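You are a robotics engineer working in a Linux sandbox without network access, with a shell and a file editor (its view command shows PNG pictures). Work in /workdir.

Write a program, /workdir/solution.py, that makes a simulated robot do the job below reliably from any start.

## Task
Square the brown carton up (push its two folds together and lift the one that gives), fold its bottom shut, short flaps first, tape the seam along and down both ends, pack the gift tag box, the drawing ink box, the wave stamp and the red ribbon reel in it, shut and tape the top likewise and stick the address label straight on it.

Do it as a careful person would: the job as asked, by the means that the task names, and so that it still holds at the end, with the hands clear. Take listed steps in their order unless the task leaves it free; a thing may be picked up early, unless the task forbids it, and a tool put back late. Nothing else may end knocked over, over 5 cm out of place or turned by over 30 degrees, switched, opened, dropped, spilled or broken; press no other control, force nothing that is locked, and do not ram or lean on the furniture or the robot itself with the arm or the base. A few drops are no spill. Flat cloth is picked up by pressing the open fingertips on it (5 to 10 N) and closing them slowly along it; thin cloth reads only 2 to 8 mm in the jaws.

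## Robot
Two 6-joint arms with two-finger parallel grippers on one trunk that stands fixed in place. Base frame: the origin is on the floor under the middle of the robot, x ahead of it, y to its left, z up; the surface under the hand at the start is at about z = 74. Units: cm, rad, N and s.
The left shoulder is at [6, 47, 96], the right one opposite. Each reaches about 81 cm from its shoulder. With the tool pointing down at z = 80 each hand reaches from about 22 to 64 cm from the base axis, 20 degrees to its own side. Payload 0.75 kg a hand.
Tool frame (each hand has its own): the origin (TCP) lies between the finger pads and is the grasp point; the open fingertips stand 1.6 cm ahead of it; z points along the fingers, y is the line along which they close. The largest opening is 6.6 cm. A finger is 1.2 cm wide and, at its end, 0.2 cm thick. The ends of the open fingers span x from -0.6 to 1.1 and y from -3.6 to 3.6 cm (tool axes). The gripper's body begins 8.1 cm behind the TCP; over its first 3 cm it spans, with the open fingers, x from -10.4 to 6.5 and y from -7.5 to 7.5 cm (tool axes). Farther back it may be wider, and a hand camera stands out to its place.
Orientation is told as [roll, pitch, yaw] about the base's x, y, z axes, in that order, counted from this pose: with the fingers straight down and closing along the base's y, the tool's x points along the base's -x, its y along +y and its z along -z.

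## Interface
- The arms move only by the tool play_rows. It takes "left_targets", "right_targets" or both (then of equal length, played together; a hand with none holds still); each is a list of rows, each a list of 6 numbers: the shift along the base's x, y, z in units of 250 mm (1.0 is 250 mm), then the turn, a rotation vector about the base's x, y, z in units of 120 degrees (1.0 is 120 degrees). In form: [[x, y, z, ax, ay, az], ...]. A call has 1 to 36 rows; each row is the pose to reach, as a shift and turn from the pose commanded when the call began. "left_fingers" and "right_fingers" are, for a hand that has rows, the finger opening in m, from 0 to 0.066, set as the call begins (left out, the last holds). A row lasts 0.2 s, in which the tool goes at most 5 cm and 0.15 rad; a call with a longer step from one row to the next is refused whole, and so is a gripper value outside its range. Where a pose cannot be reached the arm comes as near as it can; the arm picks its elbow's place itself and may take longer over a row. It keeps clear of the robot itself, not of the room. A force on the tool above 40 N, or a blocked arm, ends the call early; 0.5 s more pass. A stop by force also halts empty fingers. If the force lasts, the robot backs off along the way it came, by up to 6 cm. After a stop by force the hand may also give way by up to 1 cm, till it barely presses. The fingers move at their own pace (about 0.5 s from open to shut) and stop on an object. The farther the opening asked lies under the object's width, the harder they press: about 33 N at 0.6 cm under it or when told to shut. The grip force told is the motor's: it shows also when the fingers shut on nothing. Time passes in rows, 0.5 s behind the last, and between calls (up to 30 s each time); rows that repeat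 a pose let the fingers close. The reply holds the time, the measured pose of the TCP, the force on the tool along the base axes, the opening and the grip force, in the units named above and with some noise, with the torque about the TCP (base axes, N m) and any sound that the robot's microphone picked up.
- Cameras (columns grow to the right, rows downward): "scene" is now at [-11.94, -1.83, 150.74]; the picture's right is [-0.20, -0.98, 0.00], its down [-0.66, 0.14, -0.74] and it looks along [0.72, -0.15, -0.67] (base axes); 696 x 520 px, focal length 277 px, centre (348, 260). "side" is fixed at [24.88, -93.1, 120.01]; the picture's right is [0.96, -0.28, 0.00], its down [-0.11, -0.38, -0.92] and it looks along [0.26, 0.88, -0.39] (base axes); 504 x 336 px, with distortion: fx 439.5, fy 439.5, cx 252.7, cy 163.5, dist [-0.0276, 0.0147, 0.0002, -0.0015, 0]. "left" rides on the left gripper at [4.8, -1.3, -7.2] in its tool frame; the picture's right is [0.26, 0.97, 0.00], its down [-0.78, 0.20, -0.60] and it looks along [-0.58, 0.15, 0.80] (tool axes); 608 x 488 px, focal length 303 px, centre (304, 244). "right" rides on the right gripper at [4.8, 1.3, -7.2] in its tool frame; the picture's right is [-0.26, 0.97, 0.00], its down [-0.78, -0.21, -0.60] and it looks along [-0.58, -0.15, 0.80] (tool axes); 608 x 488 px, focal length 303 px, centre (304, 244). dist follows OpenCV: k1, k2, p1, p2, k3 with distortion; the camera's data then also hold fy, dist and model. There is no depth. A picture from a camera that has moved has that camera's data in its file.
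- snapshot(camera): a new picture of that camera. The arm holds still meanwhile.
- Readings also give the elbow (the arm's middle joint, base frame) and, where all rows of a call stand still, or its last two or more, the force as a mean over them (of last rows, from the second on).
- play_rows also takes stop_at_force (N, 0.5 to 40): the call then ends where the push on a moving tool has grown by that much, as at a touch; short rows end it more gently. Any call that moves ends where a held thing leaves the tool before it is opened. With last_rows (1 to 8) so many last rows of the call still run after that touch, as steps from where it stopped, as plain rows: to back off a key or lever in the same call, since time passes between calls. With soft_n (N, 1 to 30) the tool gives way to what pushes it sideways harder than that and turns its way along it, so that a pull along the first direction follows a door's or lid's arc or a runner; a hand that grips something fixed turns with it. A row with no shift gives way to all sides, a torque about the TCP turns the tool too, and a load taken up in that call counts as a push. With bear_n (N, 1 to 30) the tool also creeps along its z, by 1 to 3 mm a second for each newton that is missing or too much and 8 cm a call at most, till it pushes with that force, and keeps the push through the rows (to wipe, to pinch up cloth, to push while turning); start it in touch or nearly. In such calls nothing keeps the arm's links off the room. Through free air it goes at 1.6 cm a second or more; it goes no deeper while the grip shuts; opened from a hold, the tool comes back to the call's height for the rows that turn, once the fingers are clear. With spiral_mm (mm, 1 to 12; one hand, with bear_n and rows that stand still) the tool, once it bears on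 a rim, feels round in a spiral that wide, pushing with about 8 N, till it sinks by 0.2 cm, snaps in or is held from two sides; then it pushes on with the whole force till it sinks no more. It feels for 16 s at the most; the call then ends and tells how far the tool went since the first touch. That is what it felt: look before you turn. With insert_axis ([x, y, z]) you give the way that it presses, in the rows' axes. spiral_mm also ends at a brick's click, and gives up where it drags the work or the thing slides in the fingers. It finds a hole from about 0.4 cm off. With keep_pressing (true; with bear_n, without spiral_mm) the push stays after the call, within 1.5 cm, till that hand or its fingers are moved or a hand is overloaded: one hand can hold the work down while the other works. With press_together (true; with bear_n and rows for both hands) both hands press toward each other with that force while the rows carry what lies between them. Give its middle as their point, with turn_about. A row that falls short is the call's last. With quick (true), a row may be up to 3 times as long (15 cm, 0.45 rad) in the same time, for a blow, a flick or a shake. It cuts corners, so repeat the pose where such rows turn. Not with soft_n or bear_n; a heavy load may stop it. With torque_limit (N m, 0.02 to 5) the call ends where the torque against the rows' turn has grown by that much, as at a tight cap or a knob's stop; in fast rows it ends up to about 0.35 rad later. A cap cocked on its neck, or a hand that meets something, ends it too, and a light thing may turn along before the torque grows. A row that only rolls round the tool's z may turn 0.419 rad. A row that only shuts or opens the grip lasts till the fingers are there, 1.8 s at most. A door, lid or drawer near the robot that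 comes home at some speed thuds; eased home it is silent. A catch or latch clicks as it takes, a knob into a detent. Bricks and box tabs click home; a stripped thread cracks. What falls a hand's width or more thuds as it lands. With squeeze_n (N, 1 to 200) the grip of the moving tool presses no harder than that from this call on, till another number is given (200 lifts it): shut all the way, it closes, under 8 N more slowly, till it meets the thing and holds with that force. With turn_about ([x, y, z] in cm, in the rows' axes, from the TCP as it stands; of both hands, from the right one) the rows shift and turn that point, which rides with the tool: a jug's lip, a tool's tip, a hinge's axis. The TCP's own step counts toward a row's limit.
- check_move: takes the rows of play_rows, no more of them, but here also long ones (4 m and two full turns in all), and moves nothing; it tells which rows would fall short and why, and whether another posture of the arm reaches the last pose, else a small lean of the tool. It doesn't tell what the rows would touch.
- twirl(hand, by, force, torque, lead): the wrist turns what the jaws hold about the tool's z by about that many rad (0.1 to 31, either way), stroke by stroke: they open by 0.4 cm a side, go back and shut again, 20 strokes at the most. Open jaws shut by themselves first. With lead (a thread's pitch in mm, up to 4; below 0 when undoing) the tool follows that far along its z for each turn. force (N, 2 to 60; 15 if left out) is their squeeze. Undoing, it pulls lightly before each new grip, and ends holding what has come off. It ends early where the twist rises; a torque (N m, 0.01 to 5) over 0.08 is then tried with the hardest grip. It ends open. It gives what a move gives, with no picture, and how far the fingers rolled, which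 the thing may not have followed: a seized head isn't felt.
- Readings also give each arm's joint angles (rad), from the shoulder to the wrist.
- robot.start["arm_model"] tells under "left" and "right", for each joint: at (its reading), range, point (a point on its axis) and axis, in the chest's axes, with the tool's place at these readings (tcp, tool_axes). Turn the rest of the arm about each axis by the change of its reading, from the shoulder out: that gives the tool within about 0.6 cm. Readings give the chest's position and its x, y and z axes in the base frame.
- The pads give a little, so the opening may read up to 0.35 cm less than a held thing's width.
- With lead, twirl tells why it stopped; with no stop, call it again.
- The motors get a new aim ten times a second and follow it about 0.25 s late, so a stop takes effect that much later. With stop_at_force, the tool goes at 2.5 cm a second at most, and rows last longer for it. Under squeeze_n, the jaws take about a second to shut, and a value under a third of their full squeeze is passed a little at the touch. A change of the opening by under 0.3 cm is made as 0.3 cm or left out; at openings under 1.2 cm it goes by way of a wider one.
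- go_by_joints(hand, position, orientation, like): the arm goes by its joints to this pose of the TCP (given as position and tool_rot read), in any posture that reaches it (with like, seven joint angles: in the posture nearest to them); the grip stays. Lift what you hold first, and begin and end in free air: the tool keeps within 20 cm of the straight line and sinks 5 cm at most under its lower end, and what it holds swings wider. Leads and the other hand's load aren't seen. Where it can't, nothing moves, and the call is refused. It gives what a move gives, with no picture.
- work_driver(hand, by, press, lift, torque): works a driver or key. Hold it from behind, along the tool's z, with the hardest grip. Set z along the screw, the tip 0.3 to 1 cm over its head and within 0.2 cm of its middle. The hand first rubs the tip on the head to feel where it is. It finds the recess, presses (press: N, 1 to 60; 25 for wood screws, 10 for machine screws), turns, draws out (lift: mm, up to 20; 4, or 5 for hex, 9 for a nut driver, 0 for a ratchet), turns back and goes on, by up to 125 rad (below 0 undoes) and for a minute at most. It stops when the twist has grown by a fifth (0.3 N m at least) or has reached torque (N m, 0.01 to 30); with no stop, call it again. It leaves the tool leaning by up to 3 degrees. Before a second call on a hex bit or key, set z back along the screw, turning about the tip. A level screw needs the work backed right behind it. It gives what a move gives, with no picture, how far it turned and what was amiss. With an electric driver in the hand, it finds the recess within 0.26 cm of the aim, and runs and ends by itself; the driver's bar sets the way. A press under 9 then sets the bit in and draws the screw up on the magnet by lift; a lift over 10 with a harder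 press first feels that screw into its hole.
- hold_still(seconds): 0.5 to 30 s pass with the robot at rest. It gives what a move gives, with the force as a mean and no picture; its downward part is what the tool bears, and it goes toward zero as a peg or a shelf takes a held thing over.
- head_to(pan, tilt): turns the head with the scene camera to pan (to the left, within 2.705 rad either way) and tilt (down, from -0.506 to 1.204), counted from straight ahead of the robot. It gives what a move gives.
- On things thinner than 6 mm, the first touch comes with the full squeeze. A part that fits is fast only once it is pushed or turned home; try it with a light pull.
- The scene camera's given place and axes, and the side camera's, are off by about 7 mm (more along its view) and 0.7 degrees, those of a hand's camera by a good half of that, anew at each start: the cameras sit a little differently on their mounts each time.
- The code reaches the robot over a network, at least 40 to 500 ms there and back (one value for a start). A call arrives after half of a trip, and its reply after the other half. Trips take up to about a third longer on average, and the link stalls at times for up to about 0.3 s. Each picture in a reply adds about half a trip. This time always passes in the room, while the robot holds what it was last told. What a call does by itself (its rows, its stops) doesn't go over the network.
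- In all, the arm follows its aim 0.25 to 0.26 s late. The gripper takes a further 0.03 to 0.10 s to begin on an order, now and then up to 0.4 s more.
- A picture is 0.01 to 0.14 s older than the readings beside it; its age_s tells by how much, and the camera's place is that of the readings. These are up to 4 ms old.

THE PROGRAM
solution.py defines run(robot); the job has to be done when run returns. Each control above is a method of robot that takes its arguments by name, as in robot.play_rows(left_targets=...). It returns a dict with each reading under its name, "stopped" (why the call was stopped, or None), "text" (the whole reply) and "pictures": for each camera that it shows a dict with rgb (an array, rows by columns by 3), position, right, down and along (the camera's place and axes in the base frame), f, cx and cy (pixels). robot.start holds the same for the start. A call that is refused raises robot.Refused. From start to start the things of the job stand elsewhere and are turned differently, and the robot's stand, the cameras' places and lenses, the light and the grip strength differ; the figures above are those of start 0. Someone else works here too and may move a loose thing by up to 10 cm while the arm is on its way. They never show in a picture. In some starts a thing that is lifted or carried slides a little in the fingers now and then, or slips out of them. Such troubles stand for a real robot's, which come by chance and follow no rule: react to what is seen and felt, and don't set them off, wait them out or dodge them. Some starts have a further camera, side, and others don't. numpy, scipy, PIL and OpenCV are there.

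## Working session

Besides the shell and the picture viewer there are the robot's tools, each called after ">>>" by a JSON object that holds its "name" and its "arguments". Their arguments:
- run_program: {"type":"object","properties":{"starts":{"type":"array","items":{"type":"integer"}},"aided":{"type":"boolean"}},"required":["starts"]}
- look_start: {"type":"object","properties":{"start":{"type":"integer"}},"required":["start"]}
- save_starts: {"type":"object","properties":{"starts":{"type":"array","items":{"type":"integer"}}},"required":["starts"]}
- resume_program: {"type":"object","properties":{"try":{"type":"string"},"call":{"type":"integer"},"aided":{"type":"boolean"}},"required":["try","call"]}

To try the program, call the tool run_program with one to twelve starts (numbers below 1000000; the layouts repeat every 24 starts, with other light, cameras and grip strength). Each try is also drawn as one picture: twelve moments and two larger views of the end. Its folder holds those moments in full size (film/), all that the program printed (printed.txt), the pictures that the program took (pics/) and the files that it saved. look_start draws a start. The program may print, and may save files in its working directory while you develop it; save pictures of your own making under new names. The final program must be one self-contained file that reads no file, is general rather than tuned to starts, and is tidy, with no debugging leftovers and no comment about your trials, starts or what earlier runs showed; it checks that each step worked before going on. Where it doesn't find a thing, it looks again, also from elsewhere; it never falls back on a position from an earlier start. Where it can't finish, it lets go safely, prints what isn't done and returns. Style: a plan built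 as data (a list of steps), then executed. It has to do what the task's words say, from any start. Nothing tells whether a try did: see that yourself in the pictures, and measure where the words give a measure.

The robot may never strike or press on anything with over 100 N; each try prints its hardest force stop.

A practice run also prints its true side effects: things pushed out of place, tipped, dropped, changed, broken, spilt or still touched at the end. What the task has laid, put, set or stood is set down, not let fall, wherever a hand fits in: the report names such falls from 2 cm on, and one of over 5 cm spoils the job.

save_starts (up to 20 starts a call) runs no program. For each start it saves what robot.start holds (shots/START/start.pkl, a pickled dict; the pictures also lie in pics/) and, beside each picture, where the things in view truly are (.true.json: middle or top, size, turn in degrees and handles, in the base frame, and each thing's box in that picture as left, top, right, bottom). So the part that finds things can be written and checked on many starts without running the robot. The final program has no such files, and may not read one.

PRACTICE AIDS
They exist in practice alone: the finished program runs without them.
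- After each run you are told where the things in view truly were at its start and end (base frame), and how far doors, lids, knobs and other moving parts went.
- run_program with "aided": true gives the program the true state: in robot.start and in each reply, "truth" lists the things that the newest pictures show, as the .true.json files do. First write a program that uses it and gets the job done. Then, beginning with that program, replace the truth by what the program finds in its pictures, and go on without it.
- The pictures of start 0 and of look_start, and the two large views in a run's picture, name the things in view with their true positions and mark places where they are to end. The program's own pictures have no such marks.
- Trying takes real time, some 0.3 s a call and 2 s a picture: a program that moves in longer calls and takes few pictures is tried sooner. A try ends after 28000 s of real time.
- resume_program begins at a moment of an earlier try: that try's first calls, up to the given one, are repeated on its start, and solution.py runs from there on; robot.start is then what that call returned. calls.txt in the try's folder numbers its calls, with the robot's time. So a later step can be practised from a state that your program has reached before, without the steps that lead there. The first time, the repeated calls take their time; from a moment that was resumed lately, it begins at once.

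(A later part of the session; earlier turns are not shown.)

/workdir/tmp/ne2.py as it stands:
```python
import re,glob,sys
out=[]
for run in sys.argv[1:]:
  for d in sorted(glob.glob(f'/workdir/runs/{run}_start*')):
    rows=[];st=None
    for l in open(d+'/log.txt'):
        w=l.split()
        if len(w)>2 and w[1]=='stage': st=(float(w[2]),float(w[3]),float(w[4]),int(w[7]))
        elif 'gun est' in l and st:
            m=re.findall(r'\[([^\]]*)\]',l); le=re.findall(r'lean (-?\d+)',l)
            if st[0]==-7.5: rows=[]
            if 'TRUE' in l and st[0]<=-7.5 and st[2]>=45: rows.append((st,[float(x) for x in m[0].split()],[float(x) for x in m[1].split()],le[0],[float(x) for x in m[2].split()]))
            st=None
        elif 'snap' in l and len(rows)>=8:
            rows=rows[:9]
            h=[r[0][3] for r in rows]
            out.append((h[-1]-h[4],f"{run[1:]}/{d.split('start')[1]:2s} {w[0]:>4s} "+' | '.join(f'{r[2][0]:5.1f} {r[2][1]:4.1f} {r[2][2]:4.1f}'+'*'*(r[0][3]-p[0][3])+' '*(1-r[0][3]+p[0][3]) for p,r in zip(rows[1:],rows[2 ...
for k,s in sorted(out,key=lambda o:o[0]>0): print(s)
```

```bash
cd /workdir && cat b.sh && wc -l src/*.py && ls tmp dev && python3 tmp/ne2.py 092 2>&1 | tail -50
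```

```text
#!/bin/bash
# b.sh            final build;   b.sh 'python config'   dev build
cd /workdir
cat src/*.py > solution.py
if [ $# -gt 0 ]; then cat dev/harness.py >> solution.py; for a in "$@"; do if [ -f "$a" ]; then cat "$a" >> solution.py; else echo "$a" >> solution.py; fi; done; fi
python3 -c "exec(compile(open('/workdir/solution.py').read(),'solution.py','exec'))" && wc -l solution.py
   131 src/a_geometry.py
   348 src/b_arms.py
   287 src/c_vision.py
   105 src/d_things.py
   185 src/e_job.py
   372 src/f_handling.py
   492 src/g_carton.py
   500 src/h_tape.py
    99 src/z_plan.py
  2519 total
dev:
calib.py
harness.py
old
x1.py
x2.py
x3.py

tmp:
a.py
a1.py
a2.py
a3.py
cal1.py
cal2.py
cal3.py
cal4.py
cal5.py
cal_0.pkl
cal_16.pkl
cal_19.pkl
cal_2.pkl
cal_5.pkl
cal_8.pkl
camfit.py
ct.py
e.py
e1.py
e2.py
e3.py
e4.py
e5.py
e6.py
ed1.py
ed2.py
ed3.py
fills.py
fv.py
g1.py
g2.py
g3.py
l.sh
lay.py
lib.py
m.png
m2.png
mock.py
mont.py
ne.py
ne2.py
ortho.py
ref_0_left.npy
ref_0_right.npy
ref_16_left.npy
ref_16_right.npy
ref_19_left.npy
ref_19_right.npy
ref_2_left.npy
ref_2_right.npy
ref_5_left.npy
ref_5_right.npy
ref_8_left.npy
ref_8_right.npy
s.py
s2.py
s22.py
sub.py
summ.py
t.py
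t1.py
t10.py
t11.py
t12.py
t13.py
t14.py
t15.py
t2.py
t20.py
t3.py
t4.py
t5.py
t6.py
t7.py
t8.py
t9.py
tail.py
up.py
v.py
x.py
92/10  739  -9.5  0.2  1.2* | -12.4  0.3  1.3  | -12.4  0.2 -0.6  | -11.7  0.3 -1.1            | -11.8  0.3 -2.7* | -11.6  0.5 -4.0* | -11.8  0.2 -5.7  l54 F-5
92/10 1401 -11.6  0.1 -0.3  | -12.3  0.8  1.6  | -12.6  0.2 -0.4  | -11.7  0.1 -0.8             | -11.5 -0.1 -2.4* | -11.6 -0.4 -3.9  l55 F-5
92/16  806  -9.2 -0.1  1.1* | -12.3  0.3  1.2  | -12.4  0.3 -0.4  | -11.7 -0.5 -1.9             | -11.7 -0.5 -2.3* | -11.6 -0.3 -4.0* | -11.5  0.0 -5.8  l53 F-8
92/16 1364  -9.9  0.2  1.1* | -13.0  0.5  1.2  | -12.7 -0.1 -0.6  | -11.5 -0.2 -1.0            | -11.6 -0.4 -2.7* | -11.5 -0.7 -4.4* l54 F-5
92/17  820 -12.3  0.1 -0.9  | -12.5  0.9  1.4  | -13.0  0.5 -0.5  | -11.8  0.5 -1.2            | -11.6  0.6 -2.4* | -11.6  0.3 -4.1* | -11.6  0.4 -5.7  l54 F-4
92/17 1462 -11.8  0.3 -0.5  | -12.3  0.7  1.2  | -12.8  0.2 -0.5  | -11.7 -0.3 -1.1                | -11.6 -0.1 -2.5* | -11.6 -0.3 -4.4* l54 F-3
92/18  742  -9.5  0.6  1.2* | -13.5  1.0  0.5  | -13.5  0.7 -1.2  | -11.8  0.4 -1.7            | -11.8  0.2 -3.6  | -11.6  0.6 -5.5* | -11.7  0.7 -7.4  l54 F-4
92/18 1312  -9.2  0.7  1.1* | -12.6  0.7  0.9  | -12.6  0.4 -0.8  | -11.7  0.3 -1.7              | -11.7  0.2 -3.7* | -11.5  0.6 -5.2*** | -11.6  0.2 -7.1* l52 F-3
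92/2   574  -9.6  0.4  1.1* | -12.4  0.4  1.3  | -12.4  0.1 -0.4  | -11.6 -0.1 -1.2              | -11.5  0.1 -2.6* | -11.6 -0.2 -4.4* | -11.5 -0.4 -5.7  l54 F-5
92/2  1111  -9.6  0.3  1.2* | -12.4 -0.1  1.5  | -12.9 -0.1 -0.5  | -11.6 -0.4 -1.1                | -11.6 -0.6 -2.6* | -11.7 -0.6 -4.6* l54 F-4
92/21  755 -10.2  1.0  1.0* | -13.7  0.7  0.5  | -13.8  0.7 -1.3  | -11.8  0.8 -1.3            | -11.7  0.3 -3.6  | -11.6  0.7 -5.6  | -11.4  0.5 -7.4  l54 F-4
92/21  898  -9.9  0.5  1.1* | -13.4  0.1  0.6  | -13.8 -0.2 -1.2  | -11.6 -0.4 -1.2              | -11.7 -0.5 -3.7  | -11.7 -0.1 -5.7** | -11.7 -0.0 -7.1  l55 F-2
92/21 1067  -9.3  2.4  1.2  | -13.4  2.9  0.8  | -13.3  2.5 -1.1  | -11.5  2.1 -1.4            | -11.5  2.0 -3.6  | -11.5  2.4 -5.6  | -11.6  2.5 -2.8  l55 F-4
92/21 1638  -9.2  0.7  1.1* | -12.3  0.5  1.4  | -12.3  0.3 -0.4  | -11.6 -0.1 -1.8            | -11.5  0.5 -3.5* | -11.5  0.6 -5.3*** | -11.6  0.7 -6.9* l51 F-4
92/22  629 -12.3  0.4 -1.1  | -12.6  1.6  1.2  | -12.9  1.2 -0.9  | -11.6  0.7 -1.6            | -11.5  0.7 -2.0* | -11.7  0.7 -4.3* | -11.6  0.5 -5.8  l55 F-8
92/22 1153 -10.0  0.6  1.0  | -13.0  0.8  1.3  | -12.9  0.4 -0.7  | -11.5 -0.1 -1.0                | -11.6 -0.0 -2.4* | -11.5 -0.0 -4.0* l55 F-5
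92/23  700  -9.8  0.5  1.2* | -12.6  0.7  1.6  | -12.7  0.3 -0.4  | -11.7 -0.1 -1.2            | -11.7 -0.3 -2.2* | -11.6 -0.2 -3.9  | -11.6 -0.1 -5.6* l54 F-6
92/23 1255  -9.7  0.8  1.2  | -12.9  0.9  1.7  | -12.9  0.5 -0.3  | -11.5  0.1 -0.7               | -11.7  0.0 -2.6* | -11.5 -0.3 -4.0* l55 F-4
92/4  1007 -12.9 -0.1 -1.5  | -13.2  1.8  1.2  | -14.0  1.1 -1.0  | -11.6  0.4 -1.3     | -11.5  0.2 -3.2  | -11.5  0.5 -5.5  | -11.7  1.3 -2.5  l55 F-2
92/4  1232 -13.0  0.1 -1.2  | -13.4  0.3  0.9  | -14.1 -0.2 -0.9  | -11.8 -0.7 -0.7             | -11.5 -0.8 -2.8  | -11.7 -0.5 -5.2  | -11.7  0.1 -1.8  l56 F-1
92/4  1803 -12.4  0.5 -1.0  | -13.0  1.3  0.9  | -13.2  0.9 -1.1  | -11.6  0.3 -1.1            | -11.7  0.2 -3.5  | -11.7  0.3 -5.2* l55 F-3
92/8   622 -12.3  0.4 -0.8  | -12.6  0.8  1.5  | -13.0  0.2 -0.5  | -11.7 -0.1 -1.2            | -11.7 -0.1 -2.9* | -11.8 -0.3 -4.8* | -11.7 -0.1 -6.4  l54 F-3
92/8  1175  -9.8  0.3  1.2* | -12.7  0.2  1.3  | -12.6 -0.2 -0.4  | -11.7 -0.5 -1.1                | -11.6 -0.2 -2.9* | -11.6 -0.2 -4.5* l54 F-4
```

```bash
cd /workdir && cat src/g_carton.py
```

```text
# ---------------------------------------------------------------- squaring the carton

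FLAT_Y, FLAT_HEADING = -16.5, 18.0
ASTRIDE = 3.0


def on_flat(tube, along, across, z=TABLE + 1.6):
    return placed(vec(along, across, 0), tube, z)


def lay_out_carton(job):
    """Slide the flat carton to where both hands reach its folds, pressing on it with the fingertips."""
    wanted = vec(max(42.5, job.edge + 8.5), FLAT_Y, FLAT_HEADING)
    for _ in range(7):
        job.park()
        tube = find_flat_carton(job.look())
        if tube is None:
            raise Trouble('the flat carton is not to be seen')
        job.tube = tube
        distance, turn = norm(tube[:2] - wanted[:2]), wanted[2] - tube[2]
        log('flat', tube); tc()
        if distance < 1.8 and abs(turn) < 6:
            return
        stages = [tube[:3] + (wanted - tube[:3]) * share for share in np.linspace(0, 1, 5)]
        spots = {'left': (-3, 6, -62, 42), 'right': (-3, -16, 45, 25)}
        ways = {hand: [tip_at(on_flat(stage, along, across), aim(heading, tilt)) for stage in stages]
                for hand, (along, across, heading, tilt) in spots.items()}
        if job.left.posture_for(ways['left'])[0] < 0.05 or distance > 5:
            ways = {'right': [tip_at(on_flat(vec(*stage[:2], tube[2]), 0, -7), aim(45, 25)) for stage in stages]}
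        job.travel({hand: [shifted(way[0], UP * 2)] + way for hand, way in ways.items()}, job.floor, dict.fromkeys(ways, 0))
        drag(job, ways, 7)
    raise Trouble('the flat carton does not slide into place')


def fold_point(tube, angle):
    """The outside of the upper right fold when the side walls stand at this angle."""
    across = -LENGTH / 2 - WIDTH * cosd(angle) - np.interp(angle, (0, 90, 150), (0.3, 0.2, 0))
    return on_flat(tube, 0, across, TABLE + BOARD + WIDTH * sind(angle) + np.interp(angle, (2, 40, 90), (-0.1, 0.2, 0.35)))


def right_hand_at(tube, point, tilt, width):
    """The right hand leaning to the left, with its front fingertip at a point and the other one behind and below it."""
    front = level(tube[2] + 90) * cosd(tilt) + UP * sind(tilt)
    return tip_at(point - front * (width / 2 + 0.1), aim(tube[2] + 90, tilt, -90))


def astride(tube, angle, back=0.0, above=0.0):
    """The right hand with one fingertip on the top wall and the other finger against the fold."""
    tilt = np.interp(angle, (90, 150), (42, 22))
    overlap = ASTRIDE * (cosd(tilt) + sind(tilt) / tand(max(angle, 90 - tilt)))
    point = at_height(fold_point(tube, angle), TABLE + 2 * BOARD + WIDTH * sind(angle) + above)
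    return right_hand_at(tube, point + level(tube[2] + 90) * (overlap - back), tilt, ASTRIDE)


def facing_fold(tube, angle, distance):
    """The open right hand with the fold midway between its fingertips, so far ahead of them."""
    axes = aim(tube[2] + 90, 42, -90)
    return tip_at(fold_point(tube, angle) - axes[:, 2] * distance, axes)


def left_stop(tube, tilt, back=0.0):
    """The left fingertips on the table at the lower left fold."""
    return tip_at(on_flat(tube, 0, LENGTH / 2 + 0.4 + back, TABLE + 0.1), aim(FLAT_HEADING - 100, tilt, -90))


def wall_angle(job, reach=4, turns=(0,)):
    """Find the carton lying on its side; returns how far its side walls stand open."""
    picture = job.look()
    fits = [locate(picture, tube_shape, vec(*job.tube[:3], angle, TABLE), reach, turns, (2, 2, 5, 12, 0)) for angle in (2, 18, 34, 55, 76, 94)]
    fit = max(fits, key=lambda fit: fit.edges * fit.fill)
    fit = refine(picture, tube_shape, fit.values, (1, 1, 3, 8, 0), slack=1)
    log('tube', fit.values, fit.edges, fit.fill, fit.shown); tc()
    if not fit.good or fit.edges < 0.65:
        raise Trouble('the carton is not to be seen')
    job.tube = fit.values
    job.floor = max(LOW_FLOOR, TABLE + WIDTH * sind(min(job.tube[3], 90)) + 4)
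    return job.tube[3]


def find_tube(job):
    job.park()
    return wall_angle(job, 13, range(-40, 41, 8))


def lift_fold(job):
    """Push the two folds of the flat carton together and lift the right one, till it stays somewhat open."""
    tube = job.tube
    leftward, stop = level(tube[2] + 90), left_stop(tube, 31)
    first = right_hand_at(tube, fold_point(tube, 2), 32, 1.3)
    first = shifted(first, UP * (TABLE + TIP * cosd(32) + 0.85 * sind(32) - first[0][2]))
    outside = {'left': left_stop(tube, 31, 1.7), 'right': shifted(first, -leftward * 1.7)}
    job.travel({'left': [shifted(outside['left'], UP * 4), stop, left_stop(tube, 43)],
                'right': [shifted(outside['right'], UP * 4)] + [astride(tube, angle) for angle in (10, 60, 110, 140)]},
               LOW_FLOOR, {'left': 0, 'right': 1.3})
    job.settle(*HANDS)
    job.press(outside, 2)
    job.move({'left': stop, 'right': first}, speed=2, hold=1, push={'left': -leftward * 3 - UP * 3, 'right': leftward * 3 - UP})
    job.stay(HANDS, 6, push={'left': -leftward * 17 - UP * 7, 'right': leftward * 17})
    arms('folds')
    job.floor = TABLE + WIDTH + 4
    for angle, force, speed in ((7, 17, 2), (14, 13, 2.5), (25, 11, 3), (40, 9, 4), (55, 7, 4), (68, 6, 4), (45, 2, 6)):
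        push = unit(stop[0] - fold_point(tube, angle)) * force
        job.move({'left': stop, 'right': right_hand_at(tube, fold_point(tube, angle), 32, 1.3)}, speed=speed, hold=1,
                 push={'left': -at_height(push, 0) - UP * 6, 'right': push})
    job.move({'right': right_hand_at(tube, fold_point(tube, 20) - leftward * 2, 32, 1.3)}, speed=6, push={'right': NONE})
    job.stay(['left'], 2, push={'left': NONE})
    job.move({'left': shifted(stop, leftward * 3 + UP * 5), 'right': facing_fold(tube, 25, 7)}, fingers={'right': 5.5})
    if wall_angle(job, 10) < 10:
        raise Trouble('the fold has not lifted')


def push_back(job):
    """Push the carton back to the right where it has crept away."""
    tube = job.tube
    way = [left_stop(tube, 45, back) for back in (2.5, FLAT_Y - tube[1])]
    job.travel({'left': [shifted(way[0], UP * 3)] + way}, job.floor, {'left': 0})
    job.settle('left')
    job.press({'left': way[0]}, 2)
    job.move({'left': way[1]}, speed=5, hold=1, push={'left': NONE})
    job.move({'left': shifted(left_stop(tube, 45, FLAT_Y - tube[1] + 4), UP * 3)}, speed=8)
    tube[:2] += level(tube[2] + 90)[:2] * (FLAT_Y - tube[1])


def straddle_fold(job):
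    """Put the left hand at the lower left fold as a stop, and the right one astride the upper right fold."""
    tube = job.tube
    angle, stop = tube[3], left_stop(tube, 43)
    job.travel({'left': [shifted(left_stop(tube, 43, 2), UP * 4), stop],
                'right': [facing_fold(tube, angle, 5)] + [astride(tube, stage) for stage in (angle, 90, 140)]},
               job.floor, {'left': 0, 'right': 5.5})
    job.settle(*HANDS)
    job.press({'left': left_stop(tube, 43, 2)}, 2)
    job.move({'left': stop, 'right': facing_fold(tube, angle, 1)}, speed=4, push={'left': -UP * 2})
    job.move({'right': facing_fold(tube, angle, -1.5)}, speed=4)
    job.move({'right': astride(tube, angle, 0.5)}, speed=3, fingers={'right': ASTRIDE})


def push_open(job):
    """Push the side walls upright, then bear on the top so that the carton stays without the stop."""
    tube, arm = job.tube, job.right
    leftward, stop = level(tube[2] + 90), left_stop(tube, 43)

    def push_to(angle):
        force = np.interp(angle, (20, 60), (7, 5))
        job.move({'left': stop, 'right': astride(tube, angle)}, speed=4,
                 push={'left': -leftward * force - UP * 2, 'right': leftward * force - UP * np.interp(angle, (30, 86), (1, 8))})
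        arms(f'{angle:.0f}')

    job.floor = TABLE + WIDTH + 4
    for angle in np.linspace(tube[3], 92, math.ceil(abs(92 - tube[3]) / 15) + 1):
        push_to(angle)
    seen = wall_angle(job)
    if seen < 70:
        raise Trouble('the side walls have not come up')
    if seen < 88:
        angle += 92 - seen
        push_to(angle)
    for _ in range(6):
        job.stay(HANDS, 3, push={'left': NONE, 'right': leftward * 5 - UP * 12})
        arms('bear', ['right'])
        if arm.force[2] > 17:
            break
        arm.trim = arm.trim - UP * np.clip((21 - arm.force[2]) / 15, 0.3, 0.8)
    job.move({'left': [shifted(stop, leftward + UP * 0.7), shifted(stop, leftward * 14 + UP * 12)]}, speed=12)
    job.tube = tube
    arms('left off'); tc(snap=True)
    return angle


def bend(job, angle):
    """Bend the carton past square as far as it goes and let it spring back."""
    tube, arm = job.tube, job.right
    for stage in np.linspace(angle, 139, 6)[1:]:
        arm.trim = arm.trim * np.interp(stage, (110, 135), (1, 0.6))
        push = level(tube[2] + 90) * np.interp(stage, (90, 115), (5, 2)) - UP * np.interp(stage, (100, 135), (12, 9))
        job.move({'right': astride(tube, stage)}, speed=5, push={'right': push})
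        arms(f'{stage:.0f}', ['right'])
    job.stay(['right'], 15)
    arms('over', ['right']); tc(snap=True)
    arm.trim = NONE
    job.move({'right': [astride(tube, 139 - 54 * share, 1.5 * share, 2 * share) for share in np.linspace(0.2, 1, 5)]},
             speed=7, push={'right': NONE}, fingers={'right': 5})
    job.move({'right': facing_fold(tube, 88, 7)}, fingers={'right': WIDEST})


def square_carton(job):
    for _ in range(7):
        angle = find_tube(job)
        if angle > 85:
            return
        if job.tube[1] > FLAT_Y + 9:
            push_back(job)
            continue
        if angle < 10:
            lift_fold(job)
        straddle_fold(job)
        bend(job, push_open(job))
    raise Trouble('the carton does not stay square')


# ---------------------------------------------------------------- turning the carton

ON_FLAPS, ON_BOTTOM, HALF_HEIGHT = TABLE + 12.1, TABLE + 5.25, 5.25


@dataclass
class Box:
    """The standing carton; folds as in box_shape."""
    middle: np.ndarray
    heading: float
    skew: float = 0.0
    folds: np.ndarray = field(default_factory=lambda: np.zeros(4))

    @property
    def along(self):
        return level(self.heading)

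    @property
    def across(self):
        return level(self.heading + 90)

    @property
    def top(self):
        return self.middle + UP * HALF_HEIGHT

    @property
    def on_flaps(self):
        return self.middle[2] > ON_BOTTOM + 1

    def hinge(self, flap):
        """The middle of an upper flap's hinge and the way out of the carton there."""
        sign, across = (1, -1)[flap % 2], level(self.heading + 90 - self.skew)
        if flap < 2:
            return self.middle + across * sign * (WIDTH + BOARD) / 2 + UP * LONG_HINGE, self.across * sign
        return self.middle + self.along * sign * (LENGTH + BOARD) / 2 + UP * SHORT_HINGE, np.cross(across, UP) * sign


def fit_box(picture, box, reach, turn):
    shape, guess = box_shape(box.middle[2]), vec(*box.middle[:2], box.heading, 0, *box.folds)
    guesses = [search(picture, shape, guess, reach, turns) for turns in ([0], range(-turn, turn + 1, 6))]
    guesses += [guesses[0] + np.eye(8)[2] * turn for turn in (-8, 8)]
    fits = [refine(picture, shape, start, (2, 2, 8, 8, 10, 10, 10, 10), slack=2) for start in guesses]
    return refine(picture, shape, max(fits, key=lambda fit: fit.edges * fit.fill).values, (1, 1, 5, 5, 8, 8, 8, 8), slack=1)


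def is_clear(fit):
    log('box', fit.values, fit.edges, fit.fill, fit.shown); tc()
    return fit.good and fit.edges > 0.65


def find_box(job, park=HANDS):
    if park:
        job.park(*park)
    for reach, turn in ((12, 30), (28, 84)):
        fit = fit_box(job.look(), job.box, reach, turn)
        if is_clear(fit):
            break
    if not fit.good:
        raise Trouble('the carton is not to be seen')
    job.box = Box(at_height(fit.values, job.box.middle[2]), fit.values[2], fit.values[3], fit.values[4:])
    job.floor = job.box.middle[2] + LONG_HINGE + FLAP * max(0, *map(cosd, job.box.folds)) + 2.5
    return job.box


def check_unmoved(job):
    """With the hands nearly there, make sure that the carton still stands where it was seen."""
    box = job.box
    fit = fit_box(job.look(), box, 12, 30)
    if is_clear(fit) and (norm(fit.values[:2] - box.middle[:2]) > 2.5 or abs(fit.values[2] - box.heading) > 10):
        raise Trouble('the carton has been moved')


def work_spot(job, y):
    return vec(np.clip(job.edge + 9.5, 43.5, 44.5), y, 0)


def tip_up(job):
    """Pinch the near flap of the top wall and swing the carton up by a quarter turn."""
    tube = job.tube
    middle, end = on_flat(tube, 0, -WIDTH / 2 * cosd(tube[3]), TABLE + BOARD + WIDTH / 2), work_spot(job, -14.5)
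    pinch = yawed(tube[2]) @ vec(-10.7, -1 - WIDTH / 2 * cosd(tube[3]), 7.25)

    def pose(turn, clear=0.0, back=0.0):
        axes = yawed((20 - tube[2]) * turn / 90) @ about(level(tube[2] + 90), turn)
        height = TABLE + clear + (ON_FLAPS - TABLE) * sind(turn) + (BOARD + WIDTH / 2) * cosd(turn)
        return at_height(middle + (end - middle) * turn / 90, height) + axes @ (pinch - level(tube[2]) * back), axes @ aim(tube[2] + 50, 90, 90)

    carry = [pose(turn, 3) for turn in range(0, 91, 15)]
    job.travel({'right': [pose(0, back=5), pose(0)] + carry + [pose(90, -0.3)]}, job.floor, {'right': 4.5})
    job.settle('right')
    job.move({'right': pose(0)}, speed=6, hold=1)
    job.grip('right', 0, 4, squeeze_n=200)
    arms('pinched', ['right']); tc(snap=True)
    if not 0.05 < job.right.width < 0.8:
        raise Trouble('the flap is not in the fingers')
    job.box, job.floor = Box(at_height(end, ON_FLAPS), -70), ON_FLAPS + 15
    job.move({'right': carry[:4]}, speed=7, spin=0.4); tc('half', True)
    job.move({'right': carry[4:]}, speed=7, spin=0.4, hold=1); tc('up', True)
    job.move({'right': pose(90, -0.3)}, speed=3, hold=2)
    job.grip('right', 3.5, 3)
    job.move({'right': pose(90, back=5)}, speed=8)


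def stands(job):
    job.park()
    return job.box is not None and is_clear(fit_box(job.look(), job.box, 12, 30))


def stand_up(job):
    for _ in range(4):
        if stands(job):
            job.tube = None
            return
        job.box = None
        square_carton(job)
        tip_up(job)
    raise Trouble('the carton does not stand')


def each_hand(pairs):
    return {hand: [pair[hand] for pair in pairs] for hand in pairs[0]}


def swinging_way(box, shift, turn, flap, roll, lean):
    """From above an upper flap down to where it is pinched, then along with the carton.  lean: the hand's, in the flap's plane."""
    (hinge, outward), fold = box.hinge(flap), box.folds[flap]
    rise = UP * cosd(fold) - outward * sind(fold)
    axes = about(outward * cosd(fold) + UP * sind(fold), lean) @ aim(heading_of(outward), fold, roll)
    way = [(box.middle + shift * share + yawed(turn * share) @ (hinge - box.middle + rise * (FLAP - 2)), yawed(turn * share) @ axes)
           for share in np.linspace(0, 1, 7)]
    return [shifted(way[0], rise * 5), *way, shifted(way[-1], yawed(turn) @ rise * 5)]


def swing(job, spot, heading, flap):
    """Pinch a standing flap, this one if it can be reached, and slide the carton to a spot and a heading."""
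    box = job.box
    shift, turn = at_height(spot - box.middle, 0), heading - box.heading
    flaps = [k for k in dict.fromkeys((flap, 1, 0, 2, 3)) if box.folds[k] < (60 if k < 2 else 20)]
    options = []
    for k, hand, roll, lean in itertools.product(flaps, HANDS, (90, -90), (0, 20, -20)):
        way = swinging_way(box, shift, turn, k, roll, lean)
        room = job.arms[hand].posture_for(way)[0]
        liking = 1 + (k == flap) + (hand == 'right') + 3 * (box.folds[k] < 20) + 0.5 * (lean == 0)
        options.append((min(room, 0.4) + (room > 0.02) * liking, hand, way, 6.2 if box.folds[k] < 20 else 4.5))
    _, hand, way, opening = max(options, key=lambda option: option[0])
    job.travel({hand: way}, job.floor, {hand: opening})
    job.settle(hand)
    job.move({hand: way[1]}, speed=8)
    job.grip(hand, 0, 4, squeeze_n=200)
    log('pinch', hand, job.arms[hand].width)
    if not 0.05 < job.arms[hand].width < 0.8:
        raise Trouble('the flap is not in the fingers')
    job.box = Box(box.middle + shift, heading, box.skew, box.folds)
    job.move({hand: way[2:-1]}, speed=8, spin=0.5, hold=1)
    job.settle(hand, within=0.5, free=(1, 1, 0))
    job.grip(hand, 3, 2)
    job.move({hand: way[-1]})


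def is_placed(job, y, heading, slack):
    return norm((job.box.middle - work_spot(job, y))[:2]) < slack and abs(job.box.heading - heading) < 2.5 * slack


def bring_box(job, y, heading, flap, slacks=(1.8, 2.7, 3.2, 3.5)):
    for slack in slacks:
        box = find_box(job)
        if is_placed(job, y, heading, slack):
            return box
        swing(job, work_spot(job, y), heading, flap)
    raise Trouble('the carton does not come into place')


def turn_round(job):
    """Turn the carton till its ends face the hands, and count its sides from there."""
    box = bring_box(job, -14.5, 110, 3)
    box.heading, box.folds = box.heading - 180, box.folds[[1, 0, 3, 2]]


# ---------------------------------------------------------------- folding

def fold_in(job, flaps, tilt, left_turn, force, folding):
    """Fold in one or both of two opposite flaps.  folding: the hands that fold; one that does not stops the carton at the wall."""
    hinges = dict(zip(HANDS, map(job.box.hinge, flaps)))
    rests = {hand: min(0, job.box.folds[flap]) for hand, flap in zip(HANDS, flaps)}
    first = min(rests[hand] for hand in folding)

    def on_flap(hand, angle, clear=0.4, share=1.0):
        (hinge, outward), radius = hinges[hand], np.interp(angle, (0, 60, 95), (5.8, 4.9, 4.6)) * share
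        return tip_at(hinge + UP * (radius * cosd(angle) + clear * sind(angle)) - outward * (radius * sind(angle) - clear * cosd(angle)),
                      aim(heading_of(-outward) + left_turn * (hand == 'left'), tilt))

    def hands(angle, clear=0.4, drift=NONE):
        return {hand: shifted(on_flap(hand, angle, clear), drift) if hand in folding else on_flap(hand, 0, clear - 0.1, 0) for hand in HANDS}

    def lag(hand):
        return (job.arms[hand].pose[0] - job.arms[hand].goal[0]) @ hinges[hand][1]

    def keep_up():
        """Trim the commands till the soft joints have caught up."""
        for _ in range(3):
            if sum(map(lag, HANDS)) > 3 or max(norm(arm.force) for arm in job.arms.values()) > 13 + 2.2 * force:
                job.move(outside, speed=6, push=dict.fromkeys(HANDS, NONE))
                raise Trouble('the flaps do not give')
            if max(map(lag, HANDS)) < 0.5:
                return
            for hand, arm in job.arms.items():
                arm.catch_up((1, 1, hand in folding))
            job.stay(HANDS, 2)

    outside = {hand: on_flap(hand, rests[hand], 3) for hand in HANDS}
    job.travel(each_hand([outside, hands(first), hands(45), hands(98)]), job.floor, {'right': 5.4, 'left': 0 if left_turn else 5.4})
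    job.settle(*HANDS)
    check_unmoved(job)
    job.move(hands(first), speed=6)
    for angle in [*np.arange(75, first, -15)[::-1], 98]:
        pressing = force * np.interp(angle - first, (0, 35), (0.3, 1))
        drift = sum((hinges[hand][1] * max(0, lag(hand)) for hand in HANDS if hand not in folding), NONE)
        job.move(hands(angle, drift=drift * (angle < 70)), speed=4, hold=1,
                 push={hand: -pressing * (outward * cosd(angle) + UP * sind(angle) * (hand in folding)) for hand, (_, outward) in hinges.items()})
        if angle < 90:
            keep_up()
        for arm in job.arms.values():
            arm.trim = arm.trim * np.interp(angle, (30, 45, 60, 75), (1, 0.75, 0.5, 0))
    job.stay(HANDS, 8)
    arms('folded'); tc(snap=True)
    job.move(each_hand([hands(70, 1.5), hands(45, 2)]), speed=8, push=dict.fromkeys(HANDS, NONE))
    job.box.folds[[flap for hand, flap in zip(HANDS, flaps) if hand in folding]] = 50


def crease(job, flap):
    """Straddle an end wall and pinch its half-folded flap far down, so that it springs back to level; False if it did not go."""
    box = job.box
    hinge, outward = box.hinge(flap)

    def pose(width, height):
        return tip_at(hinge + box.across * 1.2 - outward * (width / 2 - max(0.3, width - 3.2)) + UP * height, aim(box.heading + 90, 8))

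    job.travel({'right': [pose(4.5, 8), pose(4.5, -3.5)]}, job.floor, {'right': 4.5})
    job.settle('right')
    job.move({'right': [pose(4.5, 4), pose(4.5, -3.5)]}, speed=6)
    for width, rows in ((3.4, 2), (2.1, 10)):
        job.move({'right': pose(width, -3.5)}, fingers={'right': width}, hold=rows, squeeze_n=14)
    arms('crease', ['right']); tc(snap=True)
    creased = job.right.width < 2.7 and job.right.pose[0][2] - job.right.goal[0][2] < 1.8
    job.move({'right': pose(4.5, -3.5)}, fingers={'right': 4.5}, hold=1)
    job.move({'right': pose(4.5, 6)}, speed=10)
    return creased


def crease_short_flaps(job):
    for flap in (2, 3):
        for _ in range(4):
            before = job.box.middle
            creased = crease(job, flap)
            if norm(find_box(job).middle - before) < 2.5 and creased:
                job.box.folds[flap] = 88
                break
        else:
            raise Trouble('a short flap does not go down')


def fold_short_flaps(job):
    for _ in range(3):
        before = bring_box(job, -14.5, -70, 1).middle
        fold_in(job, (3, 2), 58, 0, 3.5, HANDS)
        if norm(find_box(job).middle - before) < 2.5:
            return crease_short_flaps(job)
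    raise Trouble('the carton slides away from the hands')


def see_long_flap(job, flap):
    """How far a long flap has stayed folded in."""
    box, picture, which = find_box(job), job.look(), np.arange(4) == flap
    fits = [refine(picture, box_shape(box.middle[2]), vec(*box.middle[:2], box.heading, box.skew, *np.where(which, fold, box.folds)),
                   (1, 1, 3, 3, *which * 10)) for fold in range(-25, 90, 25)]
    log('flaps', *[(round(fit.values[4 + flap]), round(fit.edges * 100)) for fit in fits])
    box.folds = max(fits, key=lambda fit: fit.edges).values[4:]
    return box.folds[flap]


def fold_long_flap(job, flap, slacks):
    """The near flap comes first: half sprung back, it keeps the short flaps out of the far one's way."""
    if job.box.heading > -50:
        see_long_flap(job, flap)
    for enough in (43, 43, 40, 37):
        bring_box(job, -9, -29, 1, slacks)
        fold_in(job, (0, 1), 52, 25, 7.5, (HANDS[flap],))
        if see_long_flap(job, flap) > enough:
            return
    raise Trouble('a long flap still stands')
```

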